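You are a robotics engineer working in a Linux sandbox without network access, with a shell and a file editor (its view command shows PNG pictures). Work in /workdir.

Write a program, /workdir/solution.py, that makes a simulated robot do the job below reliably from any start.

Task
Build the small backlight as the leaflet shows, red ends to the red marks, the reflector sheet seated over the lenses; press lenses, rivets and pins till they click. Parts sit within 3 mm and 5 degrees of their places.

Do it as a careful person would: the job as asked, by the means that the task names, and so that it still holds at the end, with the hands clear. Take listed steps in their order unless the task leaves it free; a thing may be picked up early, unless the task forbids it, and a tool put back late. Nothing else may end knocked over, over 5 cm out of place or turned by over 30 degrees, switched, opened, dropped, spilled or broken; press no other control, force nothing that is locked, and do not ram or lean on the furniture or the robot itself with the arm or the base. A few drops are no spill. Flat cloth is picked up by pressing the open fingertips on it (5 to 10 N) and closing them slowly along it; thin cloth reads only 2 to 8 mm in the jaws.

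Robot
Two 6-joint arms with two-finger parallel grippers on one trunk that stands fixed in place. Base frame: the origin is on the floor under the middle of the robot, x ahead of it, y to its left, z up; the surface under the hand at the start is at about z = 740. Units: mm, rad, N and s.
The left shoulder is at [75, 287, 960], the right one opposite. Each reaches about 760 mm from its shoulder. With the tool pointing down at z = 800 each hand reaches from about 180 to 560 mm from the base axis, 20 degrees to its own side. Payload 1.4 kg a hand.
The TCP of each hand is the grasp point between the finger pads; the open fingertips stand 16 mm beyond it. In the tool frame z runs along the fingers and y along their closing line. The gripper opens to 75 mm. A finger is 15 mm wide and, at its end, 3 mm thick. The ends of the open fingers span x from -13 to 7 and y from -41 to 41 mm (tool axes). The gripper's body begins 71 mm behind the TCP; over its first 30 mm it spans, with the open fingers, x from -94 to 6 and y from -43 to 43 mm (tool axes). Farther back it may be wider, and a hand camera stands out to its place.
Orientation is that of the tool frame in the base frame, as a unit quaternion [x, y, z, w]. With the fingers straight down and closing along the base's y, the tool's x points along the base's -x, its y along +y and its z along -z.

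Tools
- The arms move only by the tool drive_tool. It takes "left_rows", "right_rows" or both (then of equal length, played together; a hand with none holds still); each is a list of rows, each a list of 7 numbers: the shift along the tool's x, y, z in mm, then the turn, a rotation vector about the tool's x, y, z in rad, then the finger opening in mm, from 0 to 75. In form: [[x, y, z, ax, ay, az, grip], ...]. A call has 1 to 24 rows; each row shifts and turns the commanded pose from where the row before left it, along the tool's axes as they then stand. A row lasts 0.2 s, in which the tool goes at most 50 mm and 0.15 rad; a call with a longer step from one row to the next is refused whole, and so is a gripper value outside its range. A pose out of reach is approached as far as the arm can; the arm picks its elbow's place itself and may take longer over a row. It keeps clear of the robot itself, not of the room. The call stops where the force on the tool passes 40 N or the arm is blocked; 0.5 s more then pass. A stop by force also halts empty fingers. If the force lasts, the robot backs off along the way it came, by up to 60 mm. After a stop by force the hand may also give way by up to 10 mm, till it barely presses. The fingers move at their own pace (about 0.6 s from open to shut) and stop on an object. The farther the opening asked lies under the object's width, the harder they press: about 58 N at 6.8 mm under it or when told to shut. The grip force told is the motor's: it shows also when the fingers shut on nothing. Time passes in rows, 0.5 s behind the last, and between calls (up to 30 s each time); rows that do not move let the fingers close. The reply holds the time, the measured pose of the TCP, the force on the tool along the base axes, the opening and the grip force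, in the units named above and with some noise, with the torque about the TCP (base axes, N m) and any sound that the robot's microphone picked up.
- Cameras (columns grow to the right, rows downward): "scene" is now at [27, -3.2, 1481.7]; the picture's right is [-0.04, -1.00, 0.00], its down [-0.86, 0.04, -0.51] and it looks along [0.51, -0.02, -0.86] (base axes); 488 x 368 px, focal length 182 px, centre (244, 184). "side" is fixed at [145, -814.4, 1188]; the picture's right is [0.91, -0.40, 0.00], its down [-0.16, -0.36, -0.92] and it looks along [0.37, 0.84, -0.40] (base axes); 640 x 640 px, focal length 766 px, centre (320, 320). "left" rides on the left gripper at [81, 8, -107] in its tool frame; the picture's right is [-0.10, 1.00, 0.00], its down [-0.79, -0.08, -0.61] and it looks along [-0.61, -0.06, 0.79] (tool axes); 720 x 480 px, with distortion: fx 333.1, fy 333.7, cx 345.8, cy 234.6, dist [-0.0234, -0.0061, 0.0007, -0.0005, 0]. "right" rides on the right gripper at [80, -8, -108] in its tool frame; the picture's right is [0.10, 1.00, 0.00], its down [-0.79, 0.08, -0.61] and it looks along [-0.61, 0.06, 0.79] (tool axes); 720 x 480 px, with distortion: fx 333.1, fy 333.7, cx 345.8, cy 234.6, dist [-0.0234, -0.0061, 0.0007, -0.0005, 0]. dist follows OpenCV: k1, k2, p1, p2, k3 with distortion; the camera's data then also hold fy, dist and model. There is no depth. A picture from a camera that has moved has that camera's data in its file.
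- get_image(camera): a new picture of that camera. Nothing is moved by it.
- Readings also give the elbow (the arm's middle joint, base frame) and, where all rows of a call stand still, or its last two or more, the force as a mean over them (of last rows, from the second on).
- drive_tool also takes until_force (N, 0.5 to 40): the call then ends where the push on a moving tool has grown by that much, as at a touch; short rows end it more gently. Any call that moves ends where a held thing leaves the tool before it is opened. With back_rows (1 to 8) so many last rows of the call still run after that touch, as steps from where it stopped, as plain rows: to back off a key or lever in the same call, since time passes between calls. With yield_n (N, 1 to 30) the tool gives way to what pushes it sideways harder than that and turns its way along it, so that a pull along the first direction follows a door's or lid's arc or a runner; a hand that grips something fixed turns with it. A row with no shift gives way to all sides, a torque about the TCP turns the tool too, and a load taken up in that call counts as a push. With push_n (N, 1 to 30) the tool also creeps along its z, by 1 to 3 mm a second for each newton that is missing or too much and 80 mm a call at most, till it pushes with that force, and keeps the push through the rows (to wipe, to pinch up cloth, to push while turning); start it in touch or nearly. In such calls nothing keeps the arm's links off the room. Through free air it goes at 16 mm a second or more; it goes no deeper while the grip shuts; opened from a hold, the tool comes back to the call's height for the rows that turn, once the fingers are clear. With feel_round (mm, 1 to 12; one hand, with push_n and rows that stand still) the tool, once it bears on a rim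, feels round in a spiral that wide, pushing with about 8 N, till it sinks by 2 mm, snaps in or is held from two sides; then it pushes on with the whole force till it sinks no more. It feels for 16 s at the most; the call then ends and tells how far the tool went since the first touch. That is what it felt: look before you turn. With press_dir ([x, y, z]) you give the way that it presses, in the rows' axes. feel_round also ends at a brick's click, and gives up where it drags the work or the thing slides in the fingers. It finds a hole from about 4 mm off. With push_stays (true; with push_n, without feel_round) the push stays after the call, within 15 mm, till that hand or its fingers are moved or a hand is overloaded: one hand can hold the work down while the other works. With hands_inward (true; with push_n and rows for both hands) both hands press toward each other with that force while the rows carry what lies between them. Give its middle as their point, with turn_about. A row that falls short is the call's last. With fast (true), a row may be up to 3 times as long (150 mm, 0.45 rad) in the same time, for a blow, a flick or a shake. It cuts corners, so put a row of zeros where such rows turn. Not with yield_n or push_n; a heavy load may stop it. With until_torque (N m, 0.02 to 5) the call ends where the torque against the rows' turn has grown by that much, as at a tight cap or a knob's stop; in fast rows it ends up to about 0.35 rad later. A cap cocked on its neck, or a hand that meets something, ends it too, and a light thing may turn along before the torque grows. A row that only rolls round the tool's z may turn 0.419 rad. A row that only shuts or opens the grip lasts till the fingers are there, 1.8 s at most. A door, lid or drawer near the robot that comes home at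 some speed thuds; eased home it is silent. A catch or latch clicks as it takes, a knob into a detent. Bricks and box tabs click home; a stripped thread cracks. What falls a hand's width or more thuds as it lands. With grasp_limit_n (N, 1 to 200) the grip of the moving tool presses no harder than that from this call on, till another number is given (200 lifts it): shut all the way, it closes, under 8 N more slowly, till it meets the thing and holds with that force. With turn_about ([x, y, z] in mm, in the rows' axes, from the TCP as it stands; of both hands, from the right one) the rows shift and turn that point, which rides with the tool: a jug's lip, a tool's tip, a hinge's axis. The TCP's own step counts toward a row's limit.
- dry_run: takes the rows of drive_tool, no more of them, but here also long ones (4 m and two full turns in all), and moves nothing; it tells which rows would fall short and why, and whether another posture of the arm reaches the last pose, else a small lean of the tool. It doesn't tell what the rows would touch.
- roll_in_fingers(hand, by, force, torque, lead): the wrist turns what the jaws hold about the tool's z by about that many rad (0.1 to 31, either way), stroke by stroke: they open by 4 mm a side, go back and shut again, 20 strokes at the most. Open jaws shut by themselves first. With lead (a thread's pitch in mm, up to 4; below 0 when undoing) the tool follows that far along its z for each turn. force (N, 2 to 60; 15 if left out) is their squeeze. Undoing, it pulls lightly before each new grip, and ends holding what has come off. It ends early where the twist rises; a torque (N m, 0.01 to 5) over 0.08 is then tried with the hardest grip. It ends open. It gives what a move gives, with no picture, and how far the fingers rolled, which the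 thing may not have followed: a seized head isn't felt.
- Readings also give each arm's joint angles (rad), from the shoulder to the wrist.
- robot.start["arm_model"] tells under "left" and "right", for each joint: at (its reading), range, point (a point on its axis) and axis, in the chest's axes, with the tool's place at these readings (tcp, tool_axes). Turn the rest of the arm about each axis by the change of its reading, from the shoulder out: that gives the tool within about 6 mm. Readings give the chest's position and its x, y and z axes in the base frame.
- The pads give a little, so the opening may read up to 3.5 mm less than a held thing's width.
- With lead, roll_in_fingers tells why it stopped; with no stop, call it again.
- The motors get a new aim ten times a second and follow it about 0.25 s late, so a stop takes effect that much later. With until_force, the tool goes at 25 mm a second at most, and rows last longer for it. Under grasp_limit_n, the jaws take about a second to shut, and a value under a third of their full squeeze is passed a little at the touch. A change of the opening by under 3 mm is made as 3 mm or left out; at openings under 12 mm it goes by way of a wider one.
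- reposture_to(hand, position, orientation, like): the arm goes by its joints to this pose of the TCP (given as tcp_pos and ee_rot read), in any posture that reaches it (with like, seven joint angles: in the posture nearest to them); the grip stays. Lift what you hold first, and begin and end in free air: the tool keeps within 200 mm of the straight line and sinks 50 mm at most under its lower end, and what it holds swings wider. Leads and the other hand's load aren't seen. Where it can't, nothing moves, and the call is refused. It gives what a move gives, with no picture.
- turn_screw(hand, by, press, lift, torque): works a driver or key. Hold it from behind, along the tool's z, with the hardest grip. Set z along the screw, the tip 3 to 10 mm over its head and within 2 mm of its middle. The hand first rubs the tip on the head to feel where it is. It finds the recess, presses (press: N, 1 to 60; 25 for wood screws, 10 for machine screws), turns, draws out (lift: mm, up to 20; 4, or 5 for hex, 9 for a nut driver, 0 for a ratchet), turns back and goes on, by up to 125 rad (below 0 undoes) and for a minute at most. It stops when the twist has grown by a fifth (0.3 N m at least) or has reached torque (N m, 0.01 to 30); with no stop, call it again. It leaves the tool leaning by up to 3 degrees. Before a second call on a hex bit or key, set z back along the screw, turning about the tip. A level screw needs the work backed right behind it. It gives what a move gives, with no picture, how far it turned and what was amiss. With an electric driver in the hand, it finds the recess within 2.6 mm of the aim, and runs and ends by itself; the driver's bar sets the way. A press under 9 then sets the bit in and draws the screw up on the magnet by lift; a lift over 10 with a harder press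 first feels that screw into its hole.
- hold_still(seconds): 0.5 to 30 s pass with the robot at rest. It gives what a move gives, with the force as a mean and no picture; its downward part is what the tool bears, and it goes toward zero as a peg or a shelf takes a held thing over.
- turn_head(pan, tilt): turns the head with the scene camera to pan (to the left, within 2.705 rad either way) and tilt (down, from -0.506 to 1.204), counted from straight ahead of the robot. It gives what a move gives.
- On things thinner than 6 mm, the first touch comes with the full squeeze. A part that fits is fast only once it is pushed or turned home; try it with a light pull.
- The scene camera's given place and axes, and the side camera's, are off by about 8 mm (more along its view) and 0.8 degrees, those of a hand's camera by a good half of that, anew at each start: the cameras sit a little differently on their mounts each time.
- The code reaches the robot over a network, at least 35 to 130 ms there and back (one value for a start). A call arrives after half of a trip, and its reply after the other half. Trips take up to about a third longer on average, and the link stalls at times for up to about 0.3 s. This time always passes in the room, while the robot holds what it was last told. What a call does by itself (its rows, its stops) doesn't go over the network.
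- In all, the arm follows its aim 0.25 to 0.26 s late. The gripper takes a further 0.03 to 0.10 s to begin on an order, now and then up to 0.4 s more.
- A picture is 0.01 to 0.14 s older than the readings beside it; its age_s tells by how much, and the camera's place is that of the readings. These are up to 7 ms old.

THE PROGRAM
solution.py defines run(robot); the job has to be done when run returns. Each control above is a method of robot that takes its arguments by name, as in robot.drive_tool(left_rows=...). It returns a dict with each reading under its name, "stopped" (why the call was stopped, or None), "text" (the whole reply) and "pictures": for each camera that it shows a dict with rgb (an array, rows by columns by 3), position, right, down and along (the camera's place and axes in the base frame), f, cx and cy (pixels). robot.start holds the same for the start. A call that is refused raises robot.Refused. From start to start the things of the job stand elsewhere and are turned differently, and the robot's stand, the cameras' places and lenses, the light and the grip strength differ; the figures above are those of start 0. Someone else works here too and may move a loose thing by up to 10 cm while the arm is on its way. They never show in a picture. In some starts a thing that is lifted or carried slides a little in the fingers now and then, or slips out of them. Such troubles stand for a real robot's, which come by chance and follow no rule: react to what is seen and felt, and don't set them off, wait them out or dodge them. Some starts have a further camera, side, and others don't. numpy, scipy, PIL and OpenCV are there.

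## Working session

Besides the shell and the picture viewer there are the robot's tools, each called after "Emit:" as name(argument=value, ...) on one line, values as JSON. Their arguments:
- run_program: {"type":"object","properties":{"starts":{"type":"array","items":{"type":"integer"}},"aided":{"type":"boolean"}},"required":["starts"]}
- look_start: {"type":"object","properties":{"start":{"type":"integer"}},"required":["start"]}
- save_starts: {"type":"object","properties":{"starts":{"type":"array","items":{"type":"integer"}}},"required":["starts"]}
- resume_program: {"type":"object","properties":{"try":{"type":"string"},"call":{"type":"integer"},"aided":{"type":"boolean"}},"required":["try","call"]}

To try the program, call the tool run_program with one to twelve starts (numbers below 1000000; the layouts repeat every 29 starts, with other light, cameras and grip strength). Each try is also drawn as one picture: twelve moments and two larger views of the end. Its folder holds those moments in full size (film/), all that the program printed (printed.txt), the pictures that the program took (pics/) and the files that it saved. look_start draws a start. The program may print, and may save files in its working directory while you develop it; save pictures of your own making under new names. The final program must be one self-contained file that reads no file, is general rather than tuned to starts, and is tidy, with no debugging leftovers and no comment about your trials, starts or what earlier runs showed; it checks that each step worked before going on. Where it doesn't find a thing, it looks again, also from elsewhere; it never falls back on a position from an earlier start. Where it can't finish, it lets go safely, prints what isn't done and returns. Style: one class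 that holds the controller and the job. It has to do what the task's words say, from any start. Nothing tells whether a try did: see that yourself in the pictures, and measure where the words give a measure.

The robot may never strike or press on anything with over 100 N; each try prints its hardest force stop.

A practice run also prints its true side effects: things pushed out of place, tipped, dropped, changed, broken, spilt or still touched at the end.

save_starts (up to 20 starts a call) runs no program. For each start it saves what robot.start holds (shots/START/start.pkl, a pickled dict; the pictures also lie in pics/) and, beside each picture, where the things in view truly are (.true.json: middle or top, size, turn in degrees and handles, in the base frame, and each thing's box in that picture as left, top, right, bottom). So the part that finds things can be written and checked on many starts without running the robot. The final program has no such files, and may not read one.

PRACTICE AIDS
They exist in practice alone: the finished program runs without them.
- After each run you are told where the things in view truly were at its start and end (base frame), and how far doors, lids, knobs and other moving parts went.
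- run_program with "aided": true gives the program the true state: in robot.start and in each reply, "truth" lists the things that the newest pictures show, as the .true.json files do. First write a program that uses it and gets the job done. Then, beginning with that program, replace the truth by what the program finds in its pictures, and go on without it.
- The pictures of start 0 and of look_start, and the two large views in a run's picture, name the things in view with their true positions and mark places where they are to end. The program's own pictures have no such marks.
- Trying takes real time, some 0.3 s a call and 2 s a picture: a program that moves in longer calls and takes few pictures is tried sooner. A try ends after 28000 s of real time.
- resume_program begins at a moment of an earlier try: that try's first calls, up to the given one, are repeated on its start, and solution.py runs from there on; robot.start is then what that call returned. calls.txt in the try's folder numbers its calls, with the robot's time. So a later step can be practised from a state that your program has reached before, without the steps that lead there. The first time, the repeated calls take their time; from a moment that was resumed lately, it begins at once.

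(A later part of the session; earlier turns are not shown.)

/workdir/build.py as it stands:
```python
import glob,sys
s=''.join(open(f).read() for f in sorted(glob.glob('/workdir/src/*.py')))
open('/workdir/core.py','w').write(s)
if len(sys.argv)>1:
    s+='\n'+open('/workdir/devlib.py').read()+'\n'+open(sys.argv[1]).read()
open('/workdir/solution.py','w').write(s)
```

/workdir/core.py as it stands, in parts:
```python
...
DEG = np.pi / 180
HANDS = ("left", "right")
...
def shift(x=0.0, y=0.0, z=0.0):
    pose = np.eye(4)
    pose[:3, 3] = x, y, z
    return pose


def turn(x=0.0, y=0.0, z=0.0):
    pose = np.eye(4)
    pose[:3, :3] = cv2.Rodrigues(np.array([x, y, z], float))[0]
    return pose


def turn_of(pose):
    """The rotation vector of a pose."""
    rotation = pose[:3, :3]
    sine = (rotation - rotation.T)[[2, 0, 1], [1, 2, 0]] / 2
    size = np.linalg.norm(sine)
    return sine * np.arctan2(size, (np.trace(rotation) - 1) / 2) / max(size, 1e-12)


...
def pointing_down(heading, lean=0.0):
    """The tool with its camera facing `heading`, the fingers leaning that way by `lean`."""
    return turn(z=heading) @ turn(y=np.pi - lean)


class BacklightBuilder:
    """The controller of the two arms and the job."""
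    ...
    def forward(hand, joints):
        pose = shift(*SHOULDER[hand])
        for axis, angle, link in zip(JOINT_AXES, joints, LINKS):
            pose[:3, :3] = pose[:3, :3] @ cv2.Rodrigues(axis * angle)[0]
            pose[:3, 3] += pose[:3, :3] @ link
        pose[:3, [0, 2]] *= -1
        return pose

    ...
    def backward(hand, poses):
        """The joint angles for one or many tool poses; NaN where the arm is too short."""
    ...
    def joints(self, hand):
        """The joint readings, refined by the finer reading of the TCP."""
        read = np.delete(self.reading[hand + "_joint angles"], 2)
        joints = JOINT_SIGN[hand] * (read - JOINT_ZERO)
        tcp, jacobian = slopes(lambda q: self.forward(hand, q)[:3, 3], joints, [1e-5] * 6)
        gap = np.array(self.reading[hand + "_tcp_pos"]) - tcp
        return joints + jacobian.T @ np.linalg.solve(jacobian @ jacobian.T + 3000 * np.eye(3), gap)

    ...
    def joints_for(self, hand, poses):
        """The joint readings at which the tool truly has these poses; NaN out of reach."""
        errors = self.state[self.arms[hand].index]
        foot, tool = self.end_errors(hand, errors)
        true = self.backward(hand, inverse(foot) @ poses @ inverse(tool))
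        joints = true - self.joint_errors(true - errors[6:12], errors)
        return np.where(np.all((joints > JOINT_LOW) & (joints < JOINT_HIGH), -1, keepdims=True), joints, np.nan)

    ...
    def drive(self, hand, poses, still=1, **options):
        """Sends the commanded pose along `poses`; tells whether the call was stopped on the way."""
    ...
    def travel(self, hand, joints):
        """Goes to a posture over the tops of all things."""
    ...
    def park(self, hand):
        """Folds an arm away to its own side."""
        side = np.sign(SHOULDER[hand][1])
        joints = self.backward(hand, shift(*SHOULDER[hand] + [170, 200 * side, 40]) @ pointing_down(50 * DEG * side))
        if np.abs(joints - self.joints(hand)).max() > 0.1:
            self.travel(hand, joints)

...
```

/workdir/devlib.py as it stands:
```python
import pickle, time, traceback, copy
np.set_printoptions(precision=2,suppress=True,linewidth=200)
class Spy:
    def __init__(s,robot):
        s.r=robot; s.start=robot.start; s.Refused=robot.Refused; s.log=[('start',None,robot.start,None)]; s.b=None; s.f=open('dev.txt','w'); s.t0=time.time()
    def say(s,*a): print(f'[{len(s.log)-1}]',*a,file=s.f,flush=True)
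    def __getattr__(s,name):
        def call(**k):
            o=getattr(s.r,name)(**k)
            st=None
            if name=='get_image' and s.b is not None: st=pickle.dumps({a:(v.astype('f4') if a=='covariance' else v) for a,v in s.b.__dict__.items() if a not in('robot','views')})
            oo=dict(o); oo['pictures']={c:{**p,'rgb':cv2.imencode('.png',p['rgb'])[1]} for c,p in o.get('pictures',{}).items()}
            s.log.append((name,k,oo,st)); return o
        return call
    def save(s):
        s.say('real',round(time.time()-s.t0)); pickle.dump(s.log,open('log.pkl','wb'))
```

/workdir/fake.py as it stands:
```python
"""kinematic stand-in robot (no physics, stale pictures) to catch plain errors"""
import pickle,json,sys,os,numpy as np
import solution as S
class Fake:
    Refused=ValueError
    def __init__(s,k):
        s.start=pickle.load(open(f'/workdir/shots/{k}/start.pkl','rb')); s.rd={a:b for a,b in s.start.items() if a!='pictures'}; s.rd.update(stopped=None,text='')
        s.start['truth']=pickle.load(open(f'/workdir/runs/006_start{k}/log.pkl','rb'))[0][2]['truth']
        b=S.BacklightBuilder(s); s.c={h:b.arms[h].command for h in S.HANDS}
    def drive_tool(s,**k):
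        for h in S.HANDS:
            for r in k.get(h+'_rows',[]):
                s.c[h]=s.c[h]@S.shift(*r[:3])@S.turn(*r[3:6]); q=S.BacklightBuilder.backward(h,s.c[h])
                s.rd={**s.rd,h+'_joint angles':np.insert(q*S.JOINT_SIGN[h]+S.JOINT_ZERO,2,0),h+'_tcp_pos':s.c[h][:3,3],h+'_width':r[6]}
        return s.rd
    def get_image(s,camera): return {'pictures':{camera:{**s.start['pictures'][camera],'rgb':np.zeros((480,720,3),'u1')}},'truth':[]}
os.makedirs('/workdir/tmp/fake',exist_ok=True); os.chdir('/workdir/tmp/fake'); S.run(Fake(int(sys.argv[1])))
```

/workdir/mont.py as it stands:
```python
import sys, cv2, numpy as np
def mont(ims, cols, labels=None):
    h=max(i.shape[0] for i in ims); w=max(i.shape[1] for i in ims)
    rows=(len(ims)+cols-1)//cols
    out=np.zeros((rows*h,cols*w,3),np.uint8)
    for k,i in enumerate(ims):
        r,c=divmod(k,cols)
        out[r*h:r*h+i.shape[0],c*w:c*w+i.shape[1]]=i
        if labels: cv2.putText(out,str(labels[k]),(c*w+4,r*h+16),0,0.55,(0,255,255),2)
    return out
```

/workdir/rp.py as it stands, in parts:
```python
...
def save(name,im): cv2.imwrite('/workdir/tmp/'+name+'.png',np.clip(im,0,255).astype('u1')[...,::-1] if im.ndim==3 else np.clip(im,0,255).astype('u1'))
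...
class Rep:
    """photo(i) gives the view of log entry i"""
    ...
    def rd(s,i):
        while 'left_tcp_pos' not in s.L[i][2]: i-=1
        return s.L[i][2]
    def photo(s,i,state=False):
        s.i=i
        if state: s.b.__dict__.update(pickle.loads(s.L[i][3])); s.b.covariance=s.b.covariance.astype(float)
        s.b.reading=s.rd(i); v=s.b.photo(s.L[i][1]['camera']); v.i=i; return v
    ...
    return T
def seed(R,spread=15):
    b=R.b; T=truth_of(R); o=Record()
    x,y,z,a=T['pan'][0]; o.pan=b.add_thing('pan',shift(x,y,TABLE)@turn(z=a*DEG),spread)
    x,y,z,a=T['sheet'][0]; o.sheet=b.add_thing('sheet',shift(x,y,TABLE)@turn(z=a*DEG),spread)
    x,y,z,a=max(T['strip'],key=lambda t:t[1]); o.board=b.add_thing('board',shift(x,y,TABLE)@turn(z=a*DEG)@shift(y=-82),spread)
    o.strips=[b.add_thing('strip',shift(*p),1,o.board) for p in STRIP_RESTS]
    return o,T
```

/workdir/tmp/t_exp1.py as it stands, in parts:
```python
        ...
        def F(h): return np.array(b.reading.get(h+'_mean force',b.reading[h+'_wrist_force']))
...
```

View /workdir/runs/007_start0/film.png

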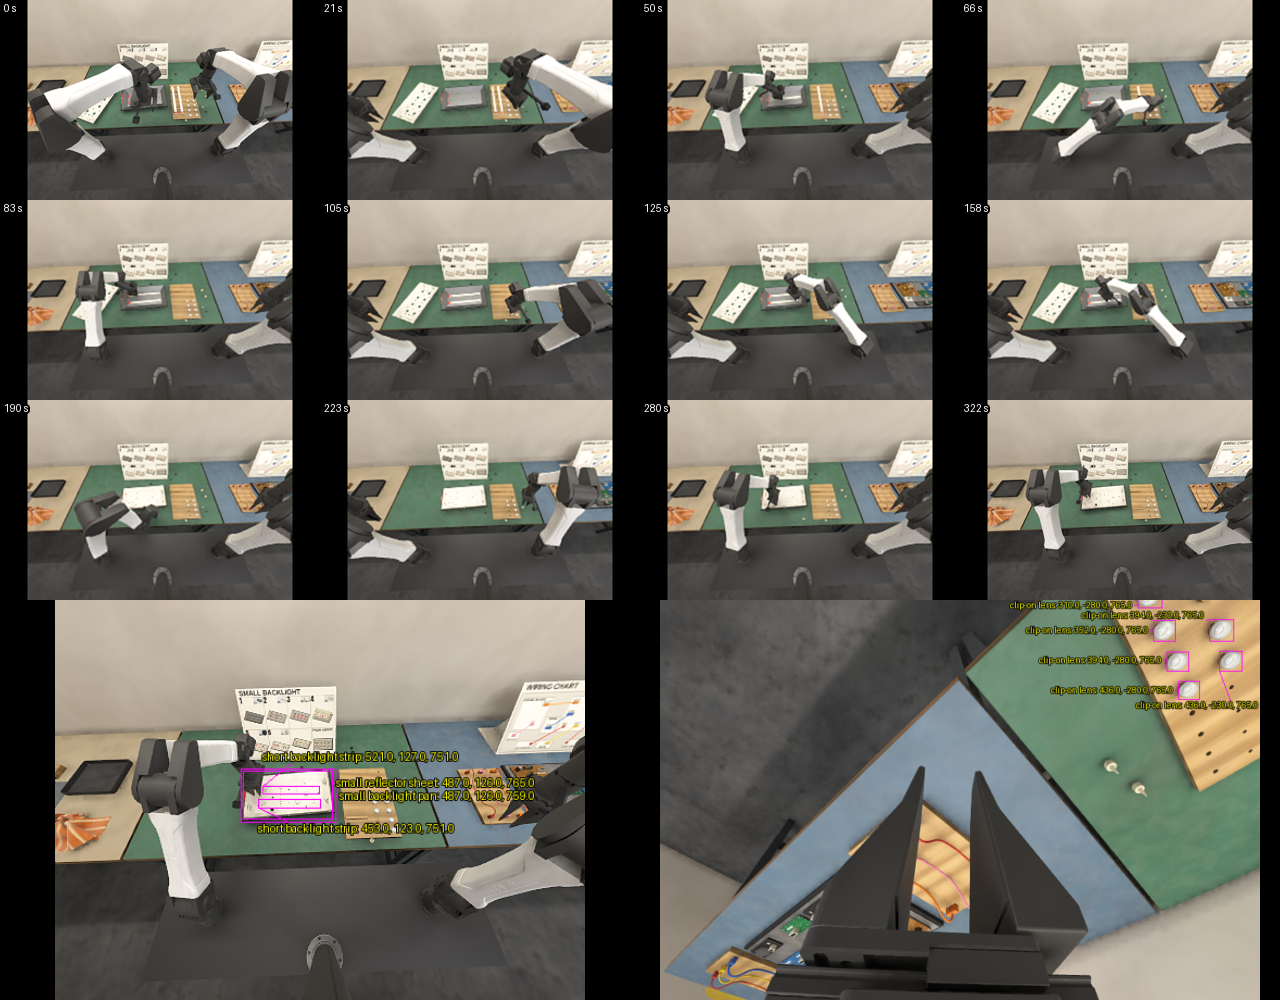

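```bash
cd /workdir && cut -c1-170 runs/007_start0/dev.txt | sed 's/ sheet:0//; s/ board:0//; s/ pan:0//; s/None \[\]//; s/  */ /g; s/ strip:0//g' | tail -n +121; sed -i 's/^def seed/def tru(R,i,k):\n    return [(t["centre"],t["yaw"],t["tilt"],t["foot_top_z"]) for t in R.L[i][2].get("truth",[]) if k in t["name"]]\ndef seed/' rp.py; python3 -c "
from rp import *
R=Rep('007_start0'); print(R.L[128][2]['text'][-700:]); print(R.L[128][2].keys())
for i,k in ((43,'strip'),(69,'strip'),(99,'lens'),(129,'lens'),(133,'lens'),(160,'sheet')): print(i,tru(R,i,k)[:2])
for i in R.pics[-14:]: print(i,tru(R,i,'pin'),[t for t in tru(R,i,'rivet') if t[0][0]<600])
ims=[R.photo(i).rgb.astype('u1')[:330,130:570] for i in (21,32,39,43,69,85,99,103,118,129,133,139,146,150,156,160)]
save('m',mont(ims,4))
"
```

```text
[176] off [-0.67 -0.23 4.98]
[177] look right 
[177] off [-0.67 -0.23 4.98]
[179] off [-0.21 -0.1 3.09]
[180] push 3 [ 0.03 -0.4 0.11] [0.98 1.27 2.31] [ 0.01 0.01 -0.01 -0.03 -0.11 -0.04] 12.5 
[181] look right 
[182] relaxed [-0.45 -1.38 -0.56] [2.19 2.05 1.22]
[185] look right 
[185] round True [-0. -0.16 0. ]
[185] end [-0. -0.16 0. ] [(641.0, 73.0, 749.0, -132.0, 0), (682.0, -120.0, 749.0, 154.0, 0), (340.0, -45.0, 749.0, -125.0, 0), (756.0, -175.0, 749.0, -159.0, 0)]
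[186] PICK pin right 0.07260217130307053 [-0.67 0.12 26.51] 4.000000000000042
[188] look right 
[188] round True [-2.06 0.02 0. ]
[190] look right 
[190] round True [-2.41 -0.35 0. ]
[195] width 12.3 43.6 [ 0.32 -0.53 0.06] [0.22 1.18 0.5 ] inhand [-0.21 -0.24 0.54]
[196] lifted 12.3 None
[197] look right board:4
[199] look right 
[200] off [-1.01 0.05 5.89]
[201] look right 
[201] off [-1.01 0.05 5.89]
[205] off [-0.04 -0.17 2.65]
[206] push 3 [0.58 0.59 0.44] [ 0.68 -2.09 3.14] [ 0.01 0.02 0.2 -0.16 0. 0.02] 12.3 
[207] look right 
[208] relaxed [1.78 1.64 0.69] [-0.29 -3.66 1.85]
[211] look right 
[211] round True [0.46 0.84 0. ]
[211] end [0.46 0.84 0. ] None
[212] PICK rivet left 0.09957857702665099 [ 0.89 1.06 26.74] 8.000000000000027
[214] look left pan:4
[214] round True [-0.06 -0.34 0. ]
[216] look left pan:3
[216] round True [-0.08 -0.28 0. ]
[221] width 12.5 45.8 [-0.08 -0.21 0.9 ] [-0.03 0.44 0.32] inhand [ 0.62 -0.23 -0.3 ]
[222] lifted 12.5 None
[223] look left pan:4
[225] look left pan:9 sheet:8 strip:5
[226] off [ 0.31 -0.04 14.57]
[227] look left pan:7 sheet:8 strip:4
[227] off [ 1.05 -0.13 14.93]
[228] off [-0.03 0. 12.24]
[229] push 3 [-0.24 0.26 8.83] [ 0.62 1.24 -0.05] [-0.03 -0.08 0.04 -0.02 0.01 -0.02] 12.5 
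[230] push 6 [-0.58 -0.06 4.77] [ 1.84 0.55 -0.77] [-0.03 -0.07 -0.27 0.43 -0.09 -0.03] 12.5 
[231] push 9 [-0.79 -0.47 2.72] [ 0.87 0.72 -0.23] [ 0.02 0.2 -0.5 0.58 -0.12 -0.04] 12.5 
[232] push 12 [-1.03 -0.55 1.69] [-1.81 1.76 4.65] [ 0.04 0.36 -0.25 0.05 -0.08 -0.01] 12.5 
[233] push 15 [-1.46 -0.53 0.76] [ 1.6 0.87 11.65] [ 0.03 0.61 -0.14 -0.38 -0.09 -0.02] 12.5 
[234] push 18 [-1.71 -0.49 -0.11] [ 0.97 1.15 14.66] [ 0.07 0.96 -0.19 -0.62 0. -0.03] 12.3 
[235] push 21 [-1.92 -0.69 -0.83] [ 1.25 1.09 21.16] [ 0.09 1.22 -0.05 -1.06 -0.01 -0.04] 12.5 
[236] push 24 [-2.1 -0.45 -1.35] [-1.89 1.98 24.36] [ 0.05 1.43 0.26 -1.74 -0. -0.05] 12.5 
[237] push 27 [-4.15 0.33 -3.16] [-0.56 1.41 27.8 ] [ 0.01 1.63 0.2 -2.27 0.01 0.04] 12.5 
[238] push 30 [-5.49 0.92 -5.66] [-1.27 1.34 28.1 ] [-0.03 1.62 0.35 -2.79 0.02 0.03] 12.3 
[239] push 33 [-6.68 1.06 -6.83] [-2.79 2.24 33.74] [-0.02 1.85 0.42 -3.33 0.01 0.02] 12.3 
[240] look left 
[241] relaxed [-2.28 -0.7 -0.85] [ 2.51 1.07 17.46]
[244] look left pan:7 sheet:5 strip:4
[244] round True [ 0.23 -0. 0. ]
[244] end [ 0.23 -0. 0. ] [(641.0, 73.0, 749.0, -132.0, 0), (682.0, -120.0, 749.0, 154.0, 0), (424.0, 191.0, 753.0, -73.0, 0), (756.0, -175.0, 749.0, -159.0, 0)]
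[244] PICK pin left 0.055758723435778486 [ 1.05 1.82 26.89] 11.999999999999988
[246] look left pan:4
[246] round True [1.23 0.94 0. ]
[248] look left pan:3
[248] round True [1.19 1.03 0. ]
[253] width 12.6 42.8 [-0.27 0.11 -0.31] [ 0.9 -0.9 0.01] inhand [ 1.54 -0.31 0.3 ]
[254] lifted 12.6 None
[255] look left pan:4
[257] look left pan:5 sheet:7 strip:4 strip:4
[258] off [-0.44 0.9 12.46]
[259] look left pan:3 sheet:6 strip:3 strip:3
[259] off [-0.5 -1.12 12.59]
[263] off [-0.72 -0.38 10.57]
[264] push 3 [-1.02 -0.18 9.87] [ 1.57 -0.86 1.65] [-0.05 0.28 0.09 -0.37 -0.04 -0.02] 12.6 
[265] push 6 [-1.18 -0.59 8.51] [0.39 0.1 3.82] [-0.02 0.54 0.02 -0.47 -0.06 -0.03] 12.6 
[266] push 9 [-1.17 -0.47 7.2 ] [0.2 0.23 6.24] [-0.05 0.7 0.16 -0.77 -0.06 -0.04] 12.6 
[267] push 12 [-1.27 -0.45 5.42] [-0.08 -0.13 9.67] [-0.06 0.85 0.2 -0.94 -0.06 -0.06] 12.6 
[268] push 15 [-1.78 -0.44 3.89] [-0.23 -0.2 13.42] [-0.08 1.03 0.25 -1.24 -0.07 0.04] 12.6 
[269] push 18 [-1.45 -0.51 -0.08] [-0.61 0.26 13.31] [-0.08 0.89 0.26 -1.05 -0.07 0.03] 12.6 
[270] push 21 [-1.74 -0.51 -0.57] [ 1.89 -0.35 18.57] [-0.1 1.24 0.28 -1.39 -0.07 0.01] 12.6 
[271] push 24 [-2.18 -1.21 -1.32] [-3.42 0.22 22.07] [-0.01 1.44 0.5 -1.94 -0.07 -0. ] 12.6 
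[272] push 27 [-1.98 -0.69 -1.7 ] [-2.85 0.38 26.01] [-0.08 1.7 0.7 -2.41 -0.05 -0.02] 12.6 
[273] push 30 [-3.05 -0.56 -3.28] [-2.67 0.09 29.32] [-0.11 1.87 0.78 -2.88 -0.09 -0.03] 12.6 
[274] push 33 [-4.38 -0.21 -5.65] [-2.52 0.03 29.53] [-0.15 1.92 0.86 -3.33 -0.09 -0.04] 12.6 
[275] look left 
[276] relaxed [-0.86 -0.01 0.31] [-3.77 0.28 7.17]
[279] look left 
[279] round True [0.05 0.79 0. ]
[279] end [0.05 0.79 0. ] None
[279] real 495
.01, -0.05]
left_width: 22.9
left_grip_force: 0.1
left_joint angles: [-0.869, 0.134, 0.0, 1.595, 1.41, 1.569, 0.003]
left_elbow: [96.1, 342.0, 1221.9]
right_tcp_pos: [448.4, 98.2, 772.2]
right_ee_rot: [-0.35, 0.914, 0.093, 0.181]
right_wrist_force: [-2.7, -2.3, 24.4]
right_mean force: [-2.82, -2.53, 25.47]
right_wrist_torque: [-0.28, 0.15, 0.02]
right_width: 17.3
right_grip_force: 48.7
right_joint angles: [0.787, 1.117, 0.0, 0.956, 0.658, 1.55, 0.059]
right_elbow: [242.1, -118.0, 1076.1]
right joints allow a turn about the tool's z of: [1.92, -2.094]
chest position: [-0.5, 0.1, 960.0]
chest axes: [[1.0, 0.0, 0.0005], [0.0, 1.0, 0.0002], [-0.0005, -0.0002, 1.0]]
head pan, tilt: [-0.044, 1.03]
dict_keys(['stopped', 'text', 'time_s', 'left_tcp_pos', 'left_ee_rot', 'left_wrist_force', 'left_mean force', 'left_wrist_torque', 'left_width', 'left_grip_force', 'left_joint angles', 'left_elbow', 'right_tcp_pos', 'right_ee_rot', 'right_wrist_force', 'right_mean force', 'right_wrist_torque', 'right_width', 'right_grip_force', 'right_joint angles', 'right_elbow', "right joints allow a turn about the tool's z of", 'chest position', 'chest axes', 'head pan, tilt', 'truth', 'pictures'])
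43 [([453.0, 122.0, 751.0], -86.0, 0, [748.0, 753.0]), ([455.0, -173.0, 765.0], 0.0, 0, [762.0, 767.0])]
69 [([453.0, 122.0, 751.0], -86.0, 0, [748.0, 753.0]), ([521.0, 127.0, 751.0], -87.0, 0, [748.0, 753.0])]
99 [([457.0, 19.0, 758.0], -65.0, 0, [753.0, 762.0]), ([352.0, -230.0, 765.0], -90.0, 0, [761.0, 770.0])]
129 [([457.0, 19.0, 757.0], -66.0, 6, [752.0, 763.0]), ([456.0, 89.0, 756.0], -66.0, 0, [752.0, 761.0])]
133 [([457.0, 19.0, 757.0], -66.0, 6, [752.0, 763.0]), ([456.0, 88.0, 757.0], -64.0, 0, [752.0, 761.0])]
160 [([487.0, 127.0, 765.0], 93.0, 0, [751.0, 779.0])]
214 [] [([340.0, -45.0, 749.0], -125.0, 0, [740.0, 758.0])]
216 [] [([340.0, -45.0, 749.0], -125.0, 0, [740.0, 758.0])]
223 [] [([340.0, -44.0, 788.0], -126.0, 1, [779.0, 797.0])]
225 [] [([426.0, 191.0, 796.0], -73.0, 1, [787.0, 805.0])]
227 [] [([426.0, 191.0, 767.0], -73.0, 1, [758.0, 775.0])]
240 [] [([424.0, 191.0, 753.0], -73.0, 0, [744.0, 762.0])]
244 [] [([424.0, 191.0, 753.0], -73.0, 0, [744.0, 761.0])]
246 [] [([424.0, 191.0, 753.0], -73.0, 0, [744.0, 761.0])]
248 [] [([424.0, 191.0, 753.0], -73.0, 0, [744.0, 761.0])]
255 [] [([424.0, 191.0, 753.0], -73.0, 0, [744.0, 761.0])]
257 [] [([424.0, 191.0, 753.0], -73.0, 0, [744.0, 761.0])]
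259 [] [([424.0, 191.0, 753.0], -73.0, 0, [744.0, 761.0])]
275 [] [([424.0, 191.0, 753.0], -73.0, 0, [744.0, 761.0])]
279 [] [([424.0, 191.0, 753.0], -73.0, 0, [744.0, 761.0])]
```

View /workdir/tmp/m.png

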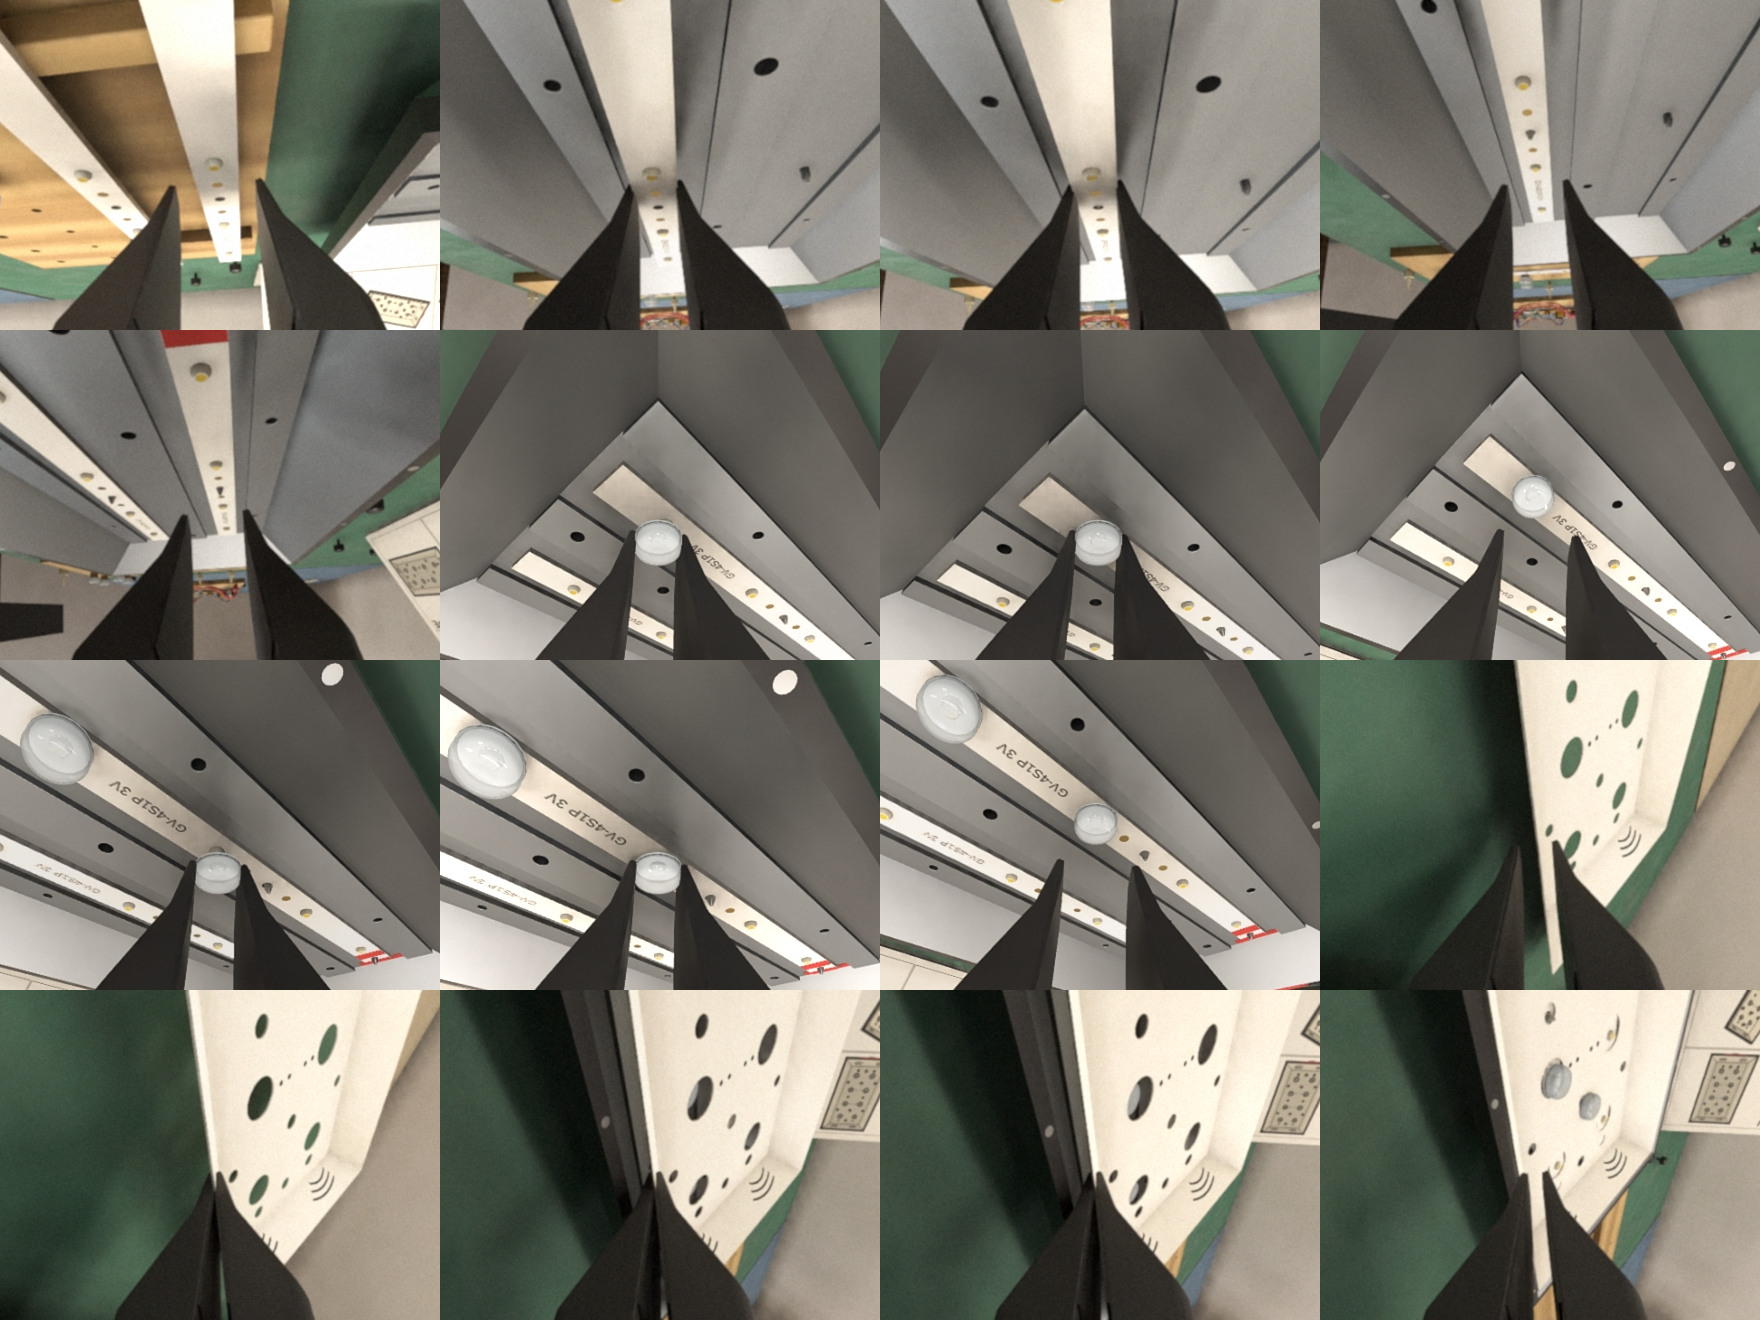

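```bash
cd /workdir && python3 -c "
from rp import *
R=Rep('007_start0'); base=set(R.L[128][2].keys())
for i,e in enumerate(R.L):
    if e[0]=='drive_tool':
        x={k:v for k,v in e[2].items() if k not in base and 'joints allow' not in k}
        l=[l for l in e[2]['text'].split('\n') if l.split(':')[0] not in base and 'joints allow' not in l]
        if x or l: print(i,x,l)
" | cut -c1-250 | head -30; python3 -c "
from rp import *
R=Rep('007_start0')
ims=[cv2.resize(R.photo(i).rgb.astype('u1')[130:270,276:416],None,fx=2.5,fy=2.5,interpolation=cv2.INTER_CUBIC) for i in (83,85,99,103,129,225,227,240,244,257,259,275,279,201,173)]
save('m',mont(ims,5))
"
```

```text
234 {'heard': 'snap'} ['heard: snap']
269 {'heard': 'snap'} ['heard: snap']
```

View /workdir/tmp/m.png

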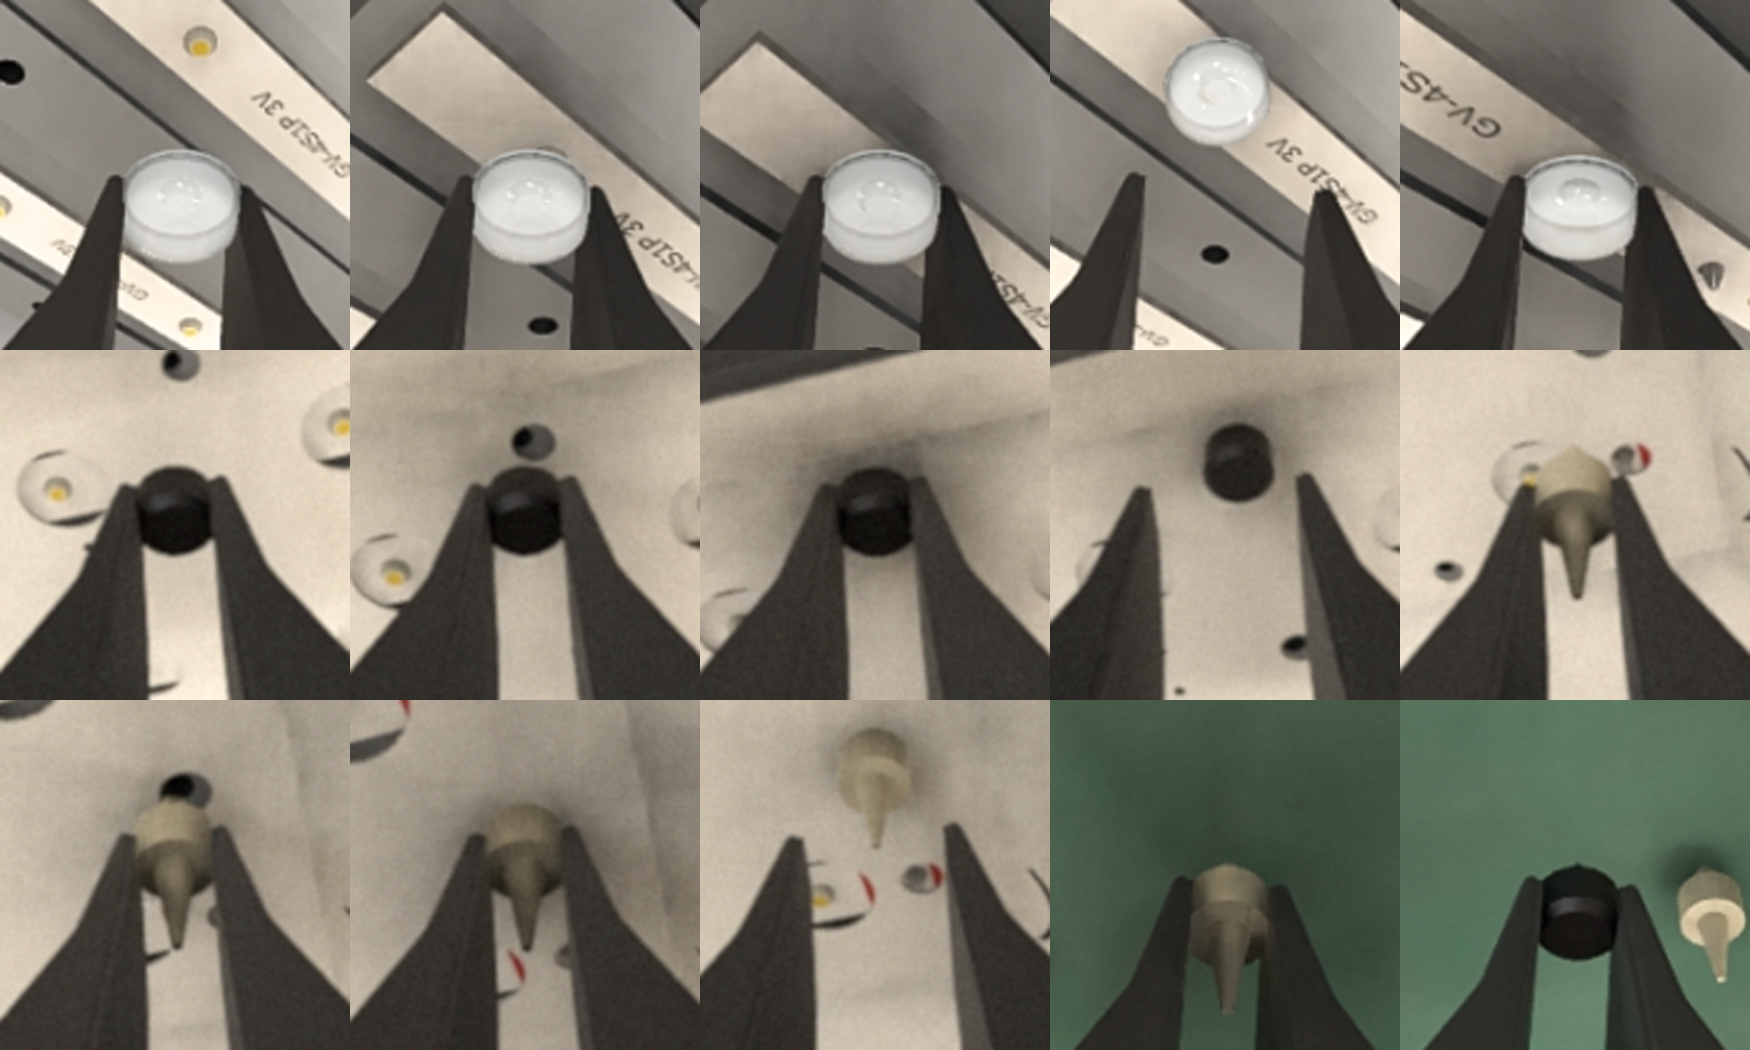

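```bash
cd /workdir
cat >> rp.py <<'EOF'
def commands(R):
    b=R.b; c={}; out=[]; b.reading=R.start
    for h in HANDS: c[h]=b.forward(h,b.joints(h))
    q0={h:b.joints(h) for h in HANDS}
    for i,e in enumerate(R.L):
        if e[0]!='drive_tool': continue
        b.reading=e[2]
        for h in HANDS:
            if h+'_rows' not in e[1]: continue
            c0=b.backward(h,c[h])
            for r in e[1][h+'_rows']: c[h]=c[h]@shift(*r[:3])@turn(*r[3:6])
            q=b.joints(h); out.append(Record(i=i,h=h,q=q,q0=q0[h],c=b.backward(h,c[h]),c0=c0,n=len(e[1][h+'_rows']),rd=e[2])); q0[h]=q
            if e[2]['stopped']: c[h]=b.forward(h,q)
    return out
EOF
python3 -c "
from rp import *
R=Rep('007_start0'); C=commands(R)
for c in C:
    if 70<=c.i<=91 or 104<=c.i<=121: print(c.i,c.h[0],c.n,'dc',(c.c-c.c0)/DEG,'dq',(c.q-c.q0)/DEG,'e',(c.c-c.q)/DEG)
im=np.full((600,1500,3),255,'u1')
for c in C:
    if np.abs(c.rd[c.h+'_wrist_force'][2])>4.5: continue
    for j in range(6):
        x=np.arcsinh((c.q-c.q0)[j]/DEG/.05)*15+125+250*j; y=150+300*HANDS.index(c.h)-(c.c-c.q)[j]/DEG*200
        cv2.circle(im,(int(x),int(y)),2,(0,0,255),-1)
for j in range(6): cv2.line(im,(125+250*j,0),(125+250*j,600),(0,0,0))
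for y in (150,450): 
    for d in (-40,0,40): cv2.line(im,(0,y+d),(1500,y+d),(160,160,160))
save('m',im)
" | sed 's/  */ /g'
```

```text
70 l 21 dc [ 51.57 -44.48 16.59 29.87 -46.3 -79.22] dq [ 51.53 -44.76 16.45 29.97 -46.16 -79.07] e [ 0.01 -0.16 0.56 -0.21 -0.1 -0.14]
71 r 11 dc [ 64.64 -1.69 46.51 -59.92 -2.34 -3.67] dq [ 64.51 -2.21 46.46 -59.1 -2.69 -3.78] e [ 0.27 0.4 0.23 -0.64 0.03 0.15]
73 r 2 dc [ 0.75 6.87 2.84 -9.72 0.1 0.47] dq [ 1.14 7.1 2.84 -10.17 0.14 0.81] e [-0.12 0.17 0.23 -0.19 -0.01 -0.2 ]
75 r 2 dc [-0.09 0.71 0.16 -0.61 0. -0.05] dq [-0. 0.66 0.45 -0.95 -0. 0. ] e [-0.2 0.23 -0.06 0.15 -0. -0.25]
76 r 2 dc [-0.08 0.05 -0.29 0.34 0. -0.05] dq [-0.32 0.32 -0.4 0.5 -0.14 -0.24] e [ 0.04 -0.04 0.05 -0.01 0.15 -0.07]
77 r 2 dc [ 0.24 -0.27 0.11 -0.16 0.15 0.18] dq [ 0.31 -0.21 0.41 -0.49 0.15 0.23] e [-0.03 -0.1 -0.25 0.32 0.14 -0.12]
78 r 2 dc [-0.07 -0.05 -0.3 0.33 -0.01 -0.05] dq [-0.15 -0.04 -0.19 0.11 0.02 -0.01] e [ 0.04 -0.11 -0.36 0.55 0.11 -0.16]
79 r 1 dc [ 0. 0. -0. 0. 0. 0.] dq [ 0.04 -0.02 -0.19 0.28 -0.08 0.01] e [ 0.01 -0.09 -0.17 0.26 0.19 -0.17]
80 r 2 dc [-0.02 -7.61 -3.37 11.02 -0. -0.02] dq [-0.09 -7.79 -3.19 11.01 -0.01 -0.11] e [ 0.08 0.09 -0.36 0.27 0.21 -0.07]
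82 r 10 dc [ 23.12 52.11 -82.29 29.88 -0.44 -0.25] dq [ 23.09 51.82 -81.98 29.5 -0.34 -0.17] e [ 0.11 0.37 -0.67 0.64 0.1 -0.15]
84 r 2 dc [ 0.36 2.76 3.27 -5.86 -0.15 0.31] dq [ 0.38 2.59 3.14 -5.52 0.01 0.17] e [ 0.09 0.54 -0.53 0.31 -0.06 -0.02]
86 r 2 dc [ 0.25 0.32 0.16 -0.44 -0.21 0.14] dq [ 0.22 0.65 -0.18 -0.07 -0.28 -0.11] e [ 0.12 0.21 -0.19 -0.06 0.01 0.24]
87 r 2 dc [ 0.03 -0.33 0.34 -0.37 0.07 0.25] dq [ 0.14 -0.38 0.94 -0.97 0.11 0.12] e [ 0.02 0.25 -0.79 0.54 -0.02 0.37]
88 r 2 dc [-0.1 0.05 -0.61 0.61 -0.04 0.14] dq [-0.04 0. -0.91 0.81 0.01 0.4 ] e [-0.05 0.31 -0.49 0.34 -0.07 0.11]
89 r 2 dc [-0.07 0.04 0.32 -0.21 -0.05 -0.26] dq [-0.08 0.1 0.19 -0.12 -0.01 0. ] e [-0.04 0.25 -0.35 0.25 -0.11 -0.15]
90 r 3 dc [ 0.01 0.3 0.12 -0.42 0. 0.01] dq [ 0.11 0.37 -0.02 -0.29 0. -0. ] e [-0.13 0.18 -0.22 0.11 -0.11 -0.14]
91 r 3 dc [ 0.01 0.31 0.11 -0.42 0. 0.01] dq [-0.03 0.08 0.32 -0.41 0.01 -0. ] e [-0.08 0.4 -0.43 0.11 -0.11 -0.12]
104 r 11 dc [-26.56 -51.2 81.4 -38.23 -0.95 -2.76] dq [-26.82 -51.41 81.4 -37.87 -0.91 -2.98] e [ 0.05 -0.09 0.58 -0.67 0.08 0.13]
106 r 2 dc [ 0.09 5.83 3.39 -9.48 0.1 0.28] dq [-0.01 5.71 3.37 -9.32 0.01 -0. ] e [ 0.15 0.03 0.6 -0.83 0.17 0.41]
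108 r 2 dc [ 0.07 0.69 0.29 -0.93 0.1 0.29] dq [ 0.12 0.61 0.53 -1.11 0.11 0.4 ] e [ 0.11 0.11 0.36 -0.64 0.16 0.3 ]
109 r 2 dc [-0.05 0.06 -0.23 0.19 -0.01 -0.11] dq [-0.02 0.09 -0.06 -0.09 0.01 -0. ] e [ 0.08 0.09 0.2 -0.36 0.14 0.19]
110 r 2 dc [-0.03 -0.02 -0.17 0.28 -0.02 -0.11] dq [-0. 0.01 -0.01 -0.01 0. -0. ] e [ 0.05 0.05 0.04 -0.07 0.12 0.08]
111 r 2 dc [-0.02 -0.03 -0.16 0.29 -0.02 -0.11] dq [ 0.03 -0.02 -0. 0. -0.02 0. ] e [ 0. 0.04 -0.12 0.22 0.12 -0.04]
112 r 1 dc [ 0. -0. 0. 0. 0. 0.] dq [-0.09 0. 0. -0. -0.01 0. ] e [ 0.09 0.04 -0.12 0.22 0.13 -0.04]
113 r 2 dc [-0.05 -7.53 -3.35 10.91 -0.01 -0.05] dq [-0.02 -7.72 -3.07 10.87 0.01 -0.12] e [ 0.06 0.23 -0.39 0.26 0.11 0.03]
115 r 11 dc [ 32.16 52.65 -85. 31.37 2.29 8.3 ] dq [ 32.22 52.33 -84.17 30.88 2.29 8.19] e [-0. 0.55 -1.21 0.75 0.11 0.14]
117 r 2 dc [-0.07 3.18 2.6 -5.73 0.1 0.26] dq [-0.02 2.87 2.85 -5.7 0.12 0.11] e [-0.06 0.85 -1.46 0.71 0.09 0.28]
119 r 2 dc [-0.04 0.54 -0.3 -0.11 0.04 0.14] dq [-0. 0.54 -0.29 -0.13 0.12 0.29] e [-0.09 0.86 -1.47 0.73 0.01 0.14]
120 r 3 dc [ 0.01 0.3 0.11 -0.41 0.01 0.01] dq [ 0.02 0.41 -0.22 -0.16 -0.01 0. ] e [-0.1 0.75 -1.14 0.48 0.02 0.15]
121 r 3 dc [ 0.01 0.31 0.1 -0.4 0.01 0.01] dq [-0.02 0.21 0.13 -0.44 0.01 -0. ] e [-0.07 0.85 -1.17 0.51 0.02 0.16]
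```

View /workdir/tmp/m.png

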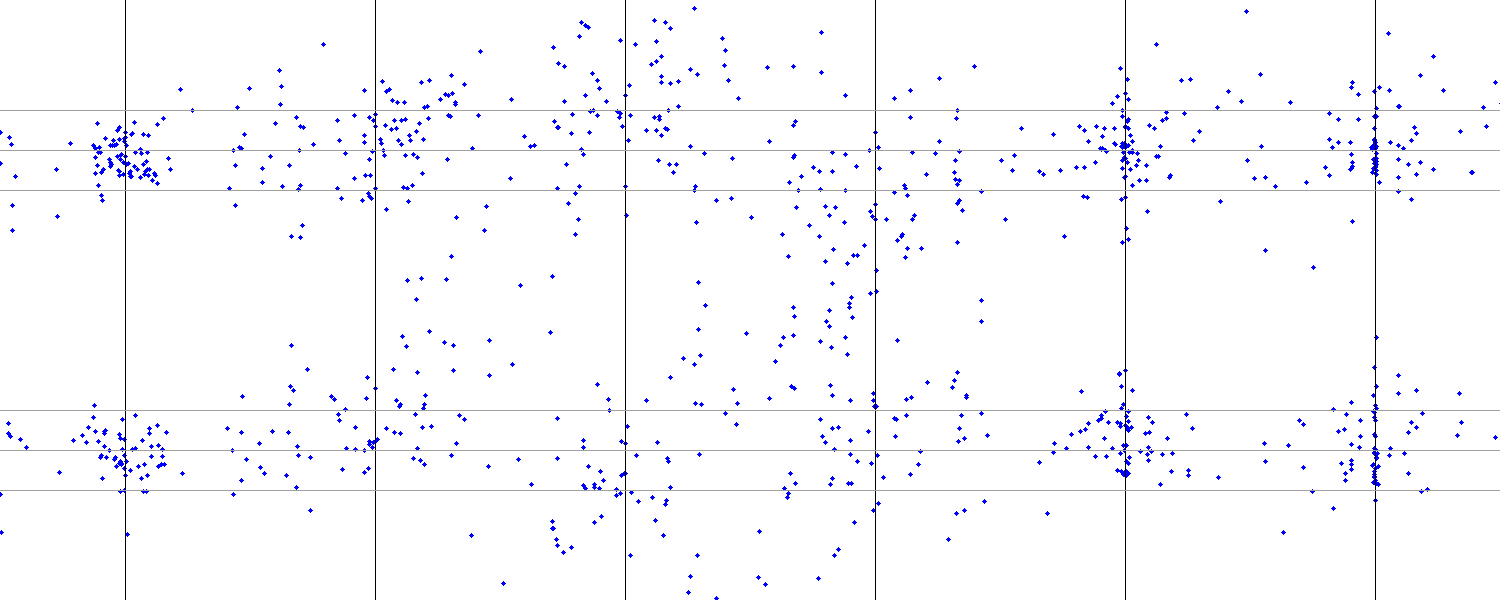

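```bash
cd /workdir && python3 -c "
from rp import *
R=Rep('007_start0'); b=R.b
for i in R.pics[7:40]:
    h=R.L[i][1]['camera']; p=R.L[i][2]['pictures'][h]; b.reading=R.rd(i)
    C=shift(*p['position']); C[:3,:3]=np.array([p['right'],p['down'],p['along']]).T
    T=C@inverse(b.arms[h].mount); F=b.forward(h,b.joints(h))
    print(i,h[0],T[:3,3]-F[:3,3],turn_of(inverse(F)@T)/DEG,p.get('age_s'),R.L[i][2]['taken'],b.reading['time_s'])
print({k:v for k,v in p.items() if k!='rgb'}); print(R.L[i][2]['text'])
"
cat > tmp/t_step.py <<'EOF'
def run(robot):
    r=Spy(robot); b=r.b=BacklightBuilder(r); h='right'; arm=b.arms[h]
    try:
        b.park('left')
        for P in (shift(450,100,860)@pointing_down(45*DEG,24*DEG),):
            b.travel(h,b.joints_for(h,P))
            for k in range(6): b.reading=r.hold_still(seconds=.5)
            C=arm.command
            for d in ((0,0,-30),(0,0,-32),(.7,.7,-32),(.7,-.7,-32),(0,0,-32)):
                b.drive(h,[shift(*d)@C],still=0)
                for k in range(5): b.reading=r.hold_still(seconds=.5)
            for k in range(4): b.drive(h,[],still=1)
            for d in ((0,0,0),(0,0,-30),(0,0,0),(0,0,-30),(0,0,-34),(0,0,-38),(0,0,-42),(.5,.5,-42),(1,0,-42),(.5,-.5,-42),(0,0,-42)):
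                A=arm.command[:3,3]-C[:3,3]
                b.drive(h,[shift(*(A+(d-A)*s))@C for s in (.3,.6,.8,.92,.98,1)],still=1); b.reading=r.hold_still(seconds=.5)
    except Exception: traceback.print_exc(file=r.f); print('EXC')
    finally: r.save()
EOF
python3 build.py tmp/t_step.py
```

```text
19 l [-0.43  0.37 -0.06] [0.05 0.08 0.1 ] 0.046  37.3
21 l [-0.3   0.27 -0.11] [0.05 0.02 0.07] 0.015  38.7
28 l [-0.36  0.18 -0.2 ] [0.06 0.03 0.08] 0.045  45.6
30 l [-0.02  0.87 -0.36] [-0.02  0.13  0.04] 0.032  49.6
32 l [-0.57  0.57 -0.38] [0.08 0.06 0.09] 0.034  50.9
39 l [-0.49  0.61 -0.35] [0.07 0.11 0.07] 0.016  57.6
43 l [-0.43  0.48 -0.2 ] [0.03 0.03 0.12] 0.034  61.0
45 l [-0.54  0.   -0.23] [0.05 0.01 0.  ] 0.031  65.2
47 l [-0.56  0.13  0.03] [0.04 0.04 0.1 ] 0.023  66.4
54 l [-0.52  0.05 -0.17] [0.07 0.06 0.01] 0.015  73.2
56 l [-0.56  0.66 -0.23] [0.05 0.02 0.09] 0.034  77.6
58 l [-0.48  0.94 -0.33] [0.02 0.11 0.06] 0.02  78.9
65 l [-0.44  0.65 -0.32] [0.05 0.08 0.02] 0.045  85.6
69 l [-0.54  0.45 -0.36] [0.08 0.07 0.05] 0.046  89.0
72 r [0.02 0.03 0.  ] [ 0.03 -0.03 -0.1 ] 0.017  96.9
74 r [ 0.16  0.   -0.01] [ 0.04 -0.03 -0.06] 0.045  98.2
81 r [-0.13  0.04  0.24] [ 0.05  0.02 -0.12] 0.023  104.8
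83 r [-0.11 -0.4   0.08] [ 0.07 -0.   -0.05] 0.035  107.6
85 r [-0.09 -0.16 -0.1 ] [ 0.07 -0.   -0.06] 0.041  108.9
99 r [-0.14 -0.21 -0.09] [ 0.07 -0.04 -0.05] 0.019  124.1
103 r [ 0.09 -0.29 -0.12] [ 0.05 -0.01  0.02] 0.03  127.5
105 r [-0.22 -0.24  0.  ] [ 0.07 -0.04 -0.1 ] 0.02  130.7
107 r [-0.15 -0.24  0.13] [ 0.06 -0.01 -0.06] 0.023  132.0
114 r [0.03 0.28 0.48] [ 0.04 -0.1  -0.04] 0.034  138.6
116 r [ 0.03 -0.53 -0.37] [ 0.12 -0.01 -0.02] 0.023  141.6
118 r [-0.35 -0.25 -0.06] [ 0.02 -0.03 -0.06] 0.016  142.9
129 r [-0.32 -0.39 -0.22] [ 0.04 -0.03  0.02] 0.029  155.4
133 r [0.01 0.27 0.47] [ 0.05 -0.12 -0.06] 0.013  158.8
137 l [-0.6   0.11 -0.55] [0.06 0.12 0.16] 0.043  169.1
139 l [-0.39  0.25 -0.5 ] [ 0.06  0.04 -0.02] 0.035  170.3
146 l [-0.46 -0.11 -0.09] [-0.    0.07  0.07] 0.024  176.8
148 l [-0.87  0.68 -0.64] [0.04 0.14 0.1 ] 0.017  180.2
150 l [-0.67  0.49 -0.4 ] [0.05 0.07 0.  ] 0.032  181.4
{'position': array([330.7, 188. , 839.5]), 'right': array([ 0.67, -0.02,  0.74]), 'down': array([-0.57, -0.65,  0.5 ]), 'along': array([ 0.47, -0.76, -0.45]), 'f': 333.1, 'cx': 345.8, 'cy': 234.6, 'fy': 333.7, 'dist': array([-0.02, -0.01,  0.  , -0.  ,  0.  ]), 'model': 'radial', 'age_s': 0.032}
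taken
```

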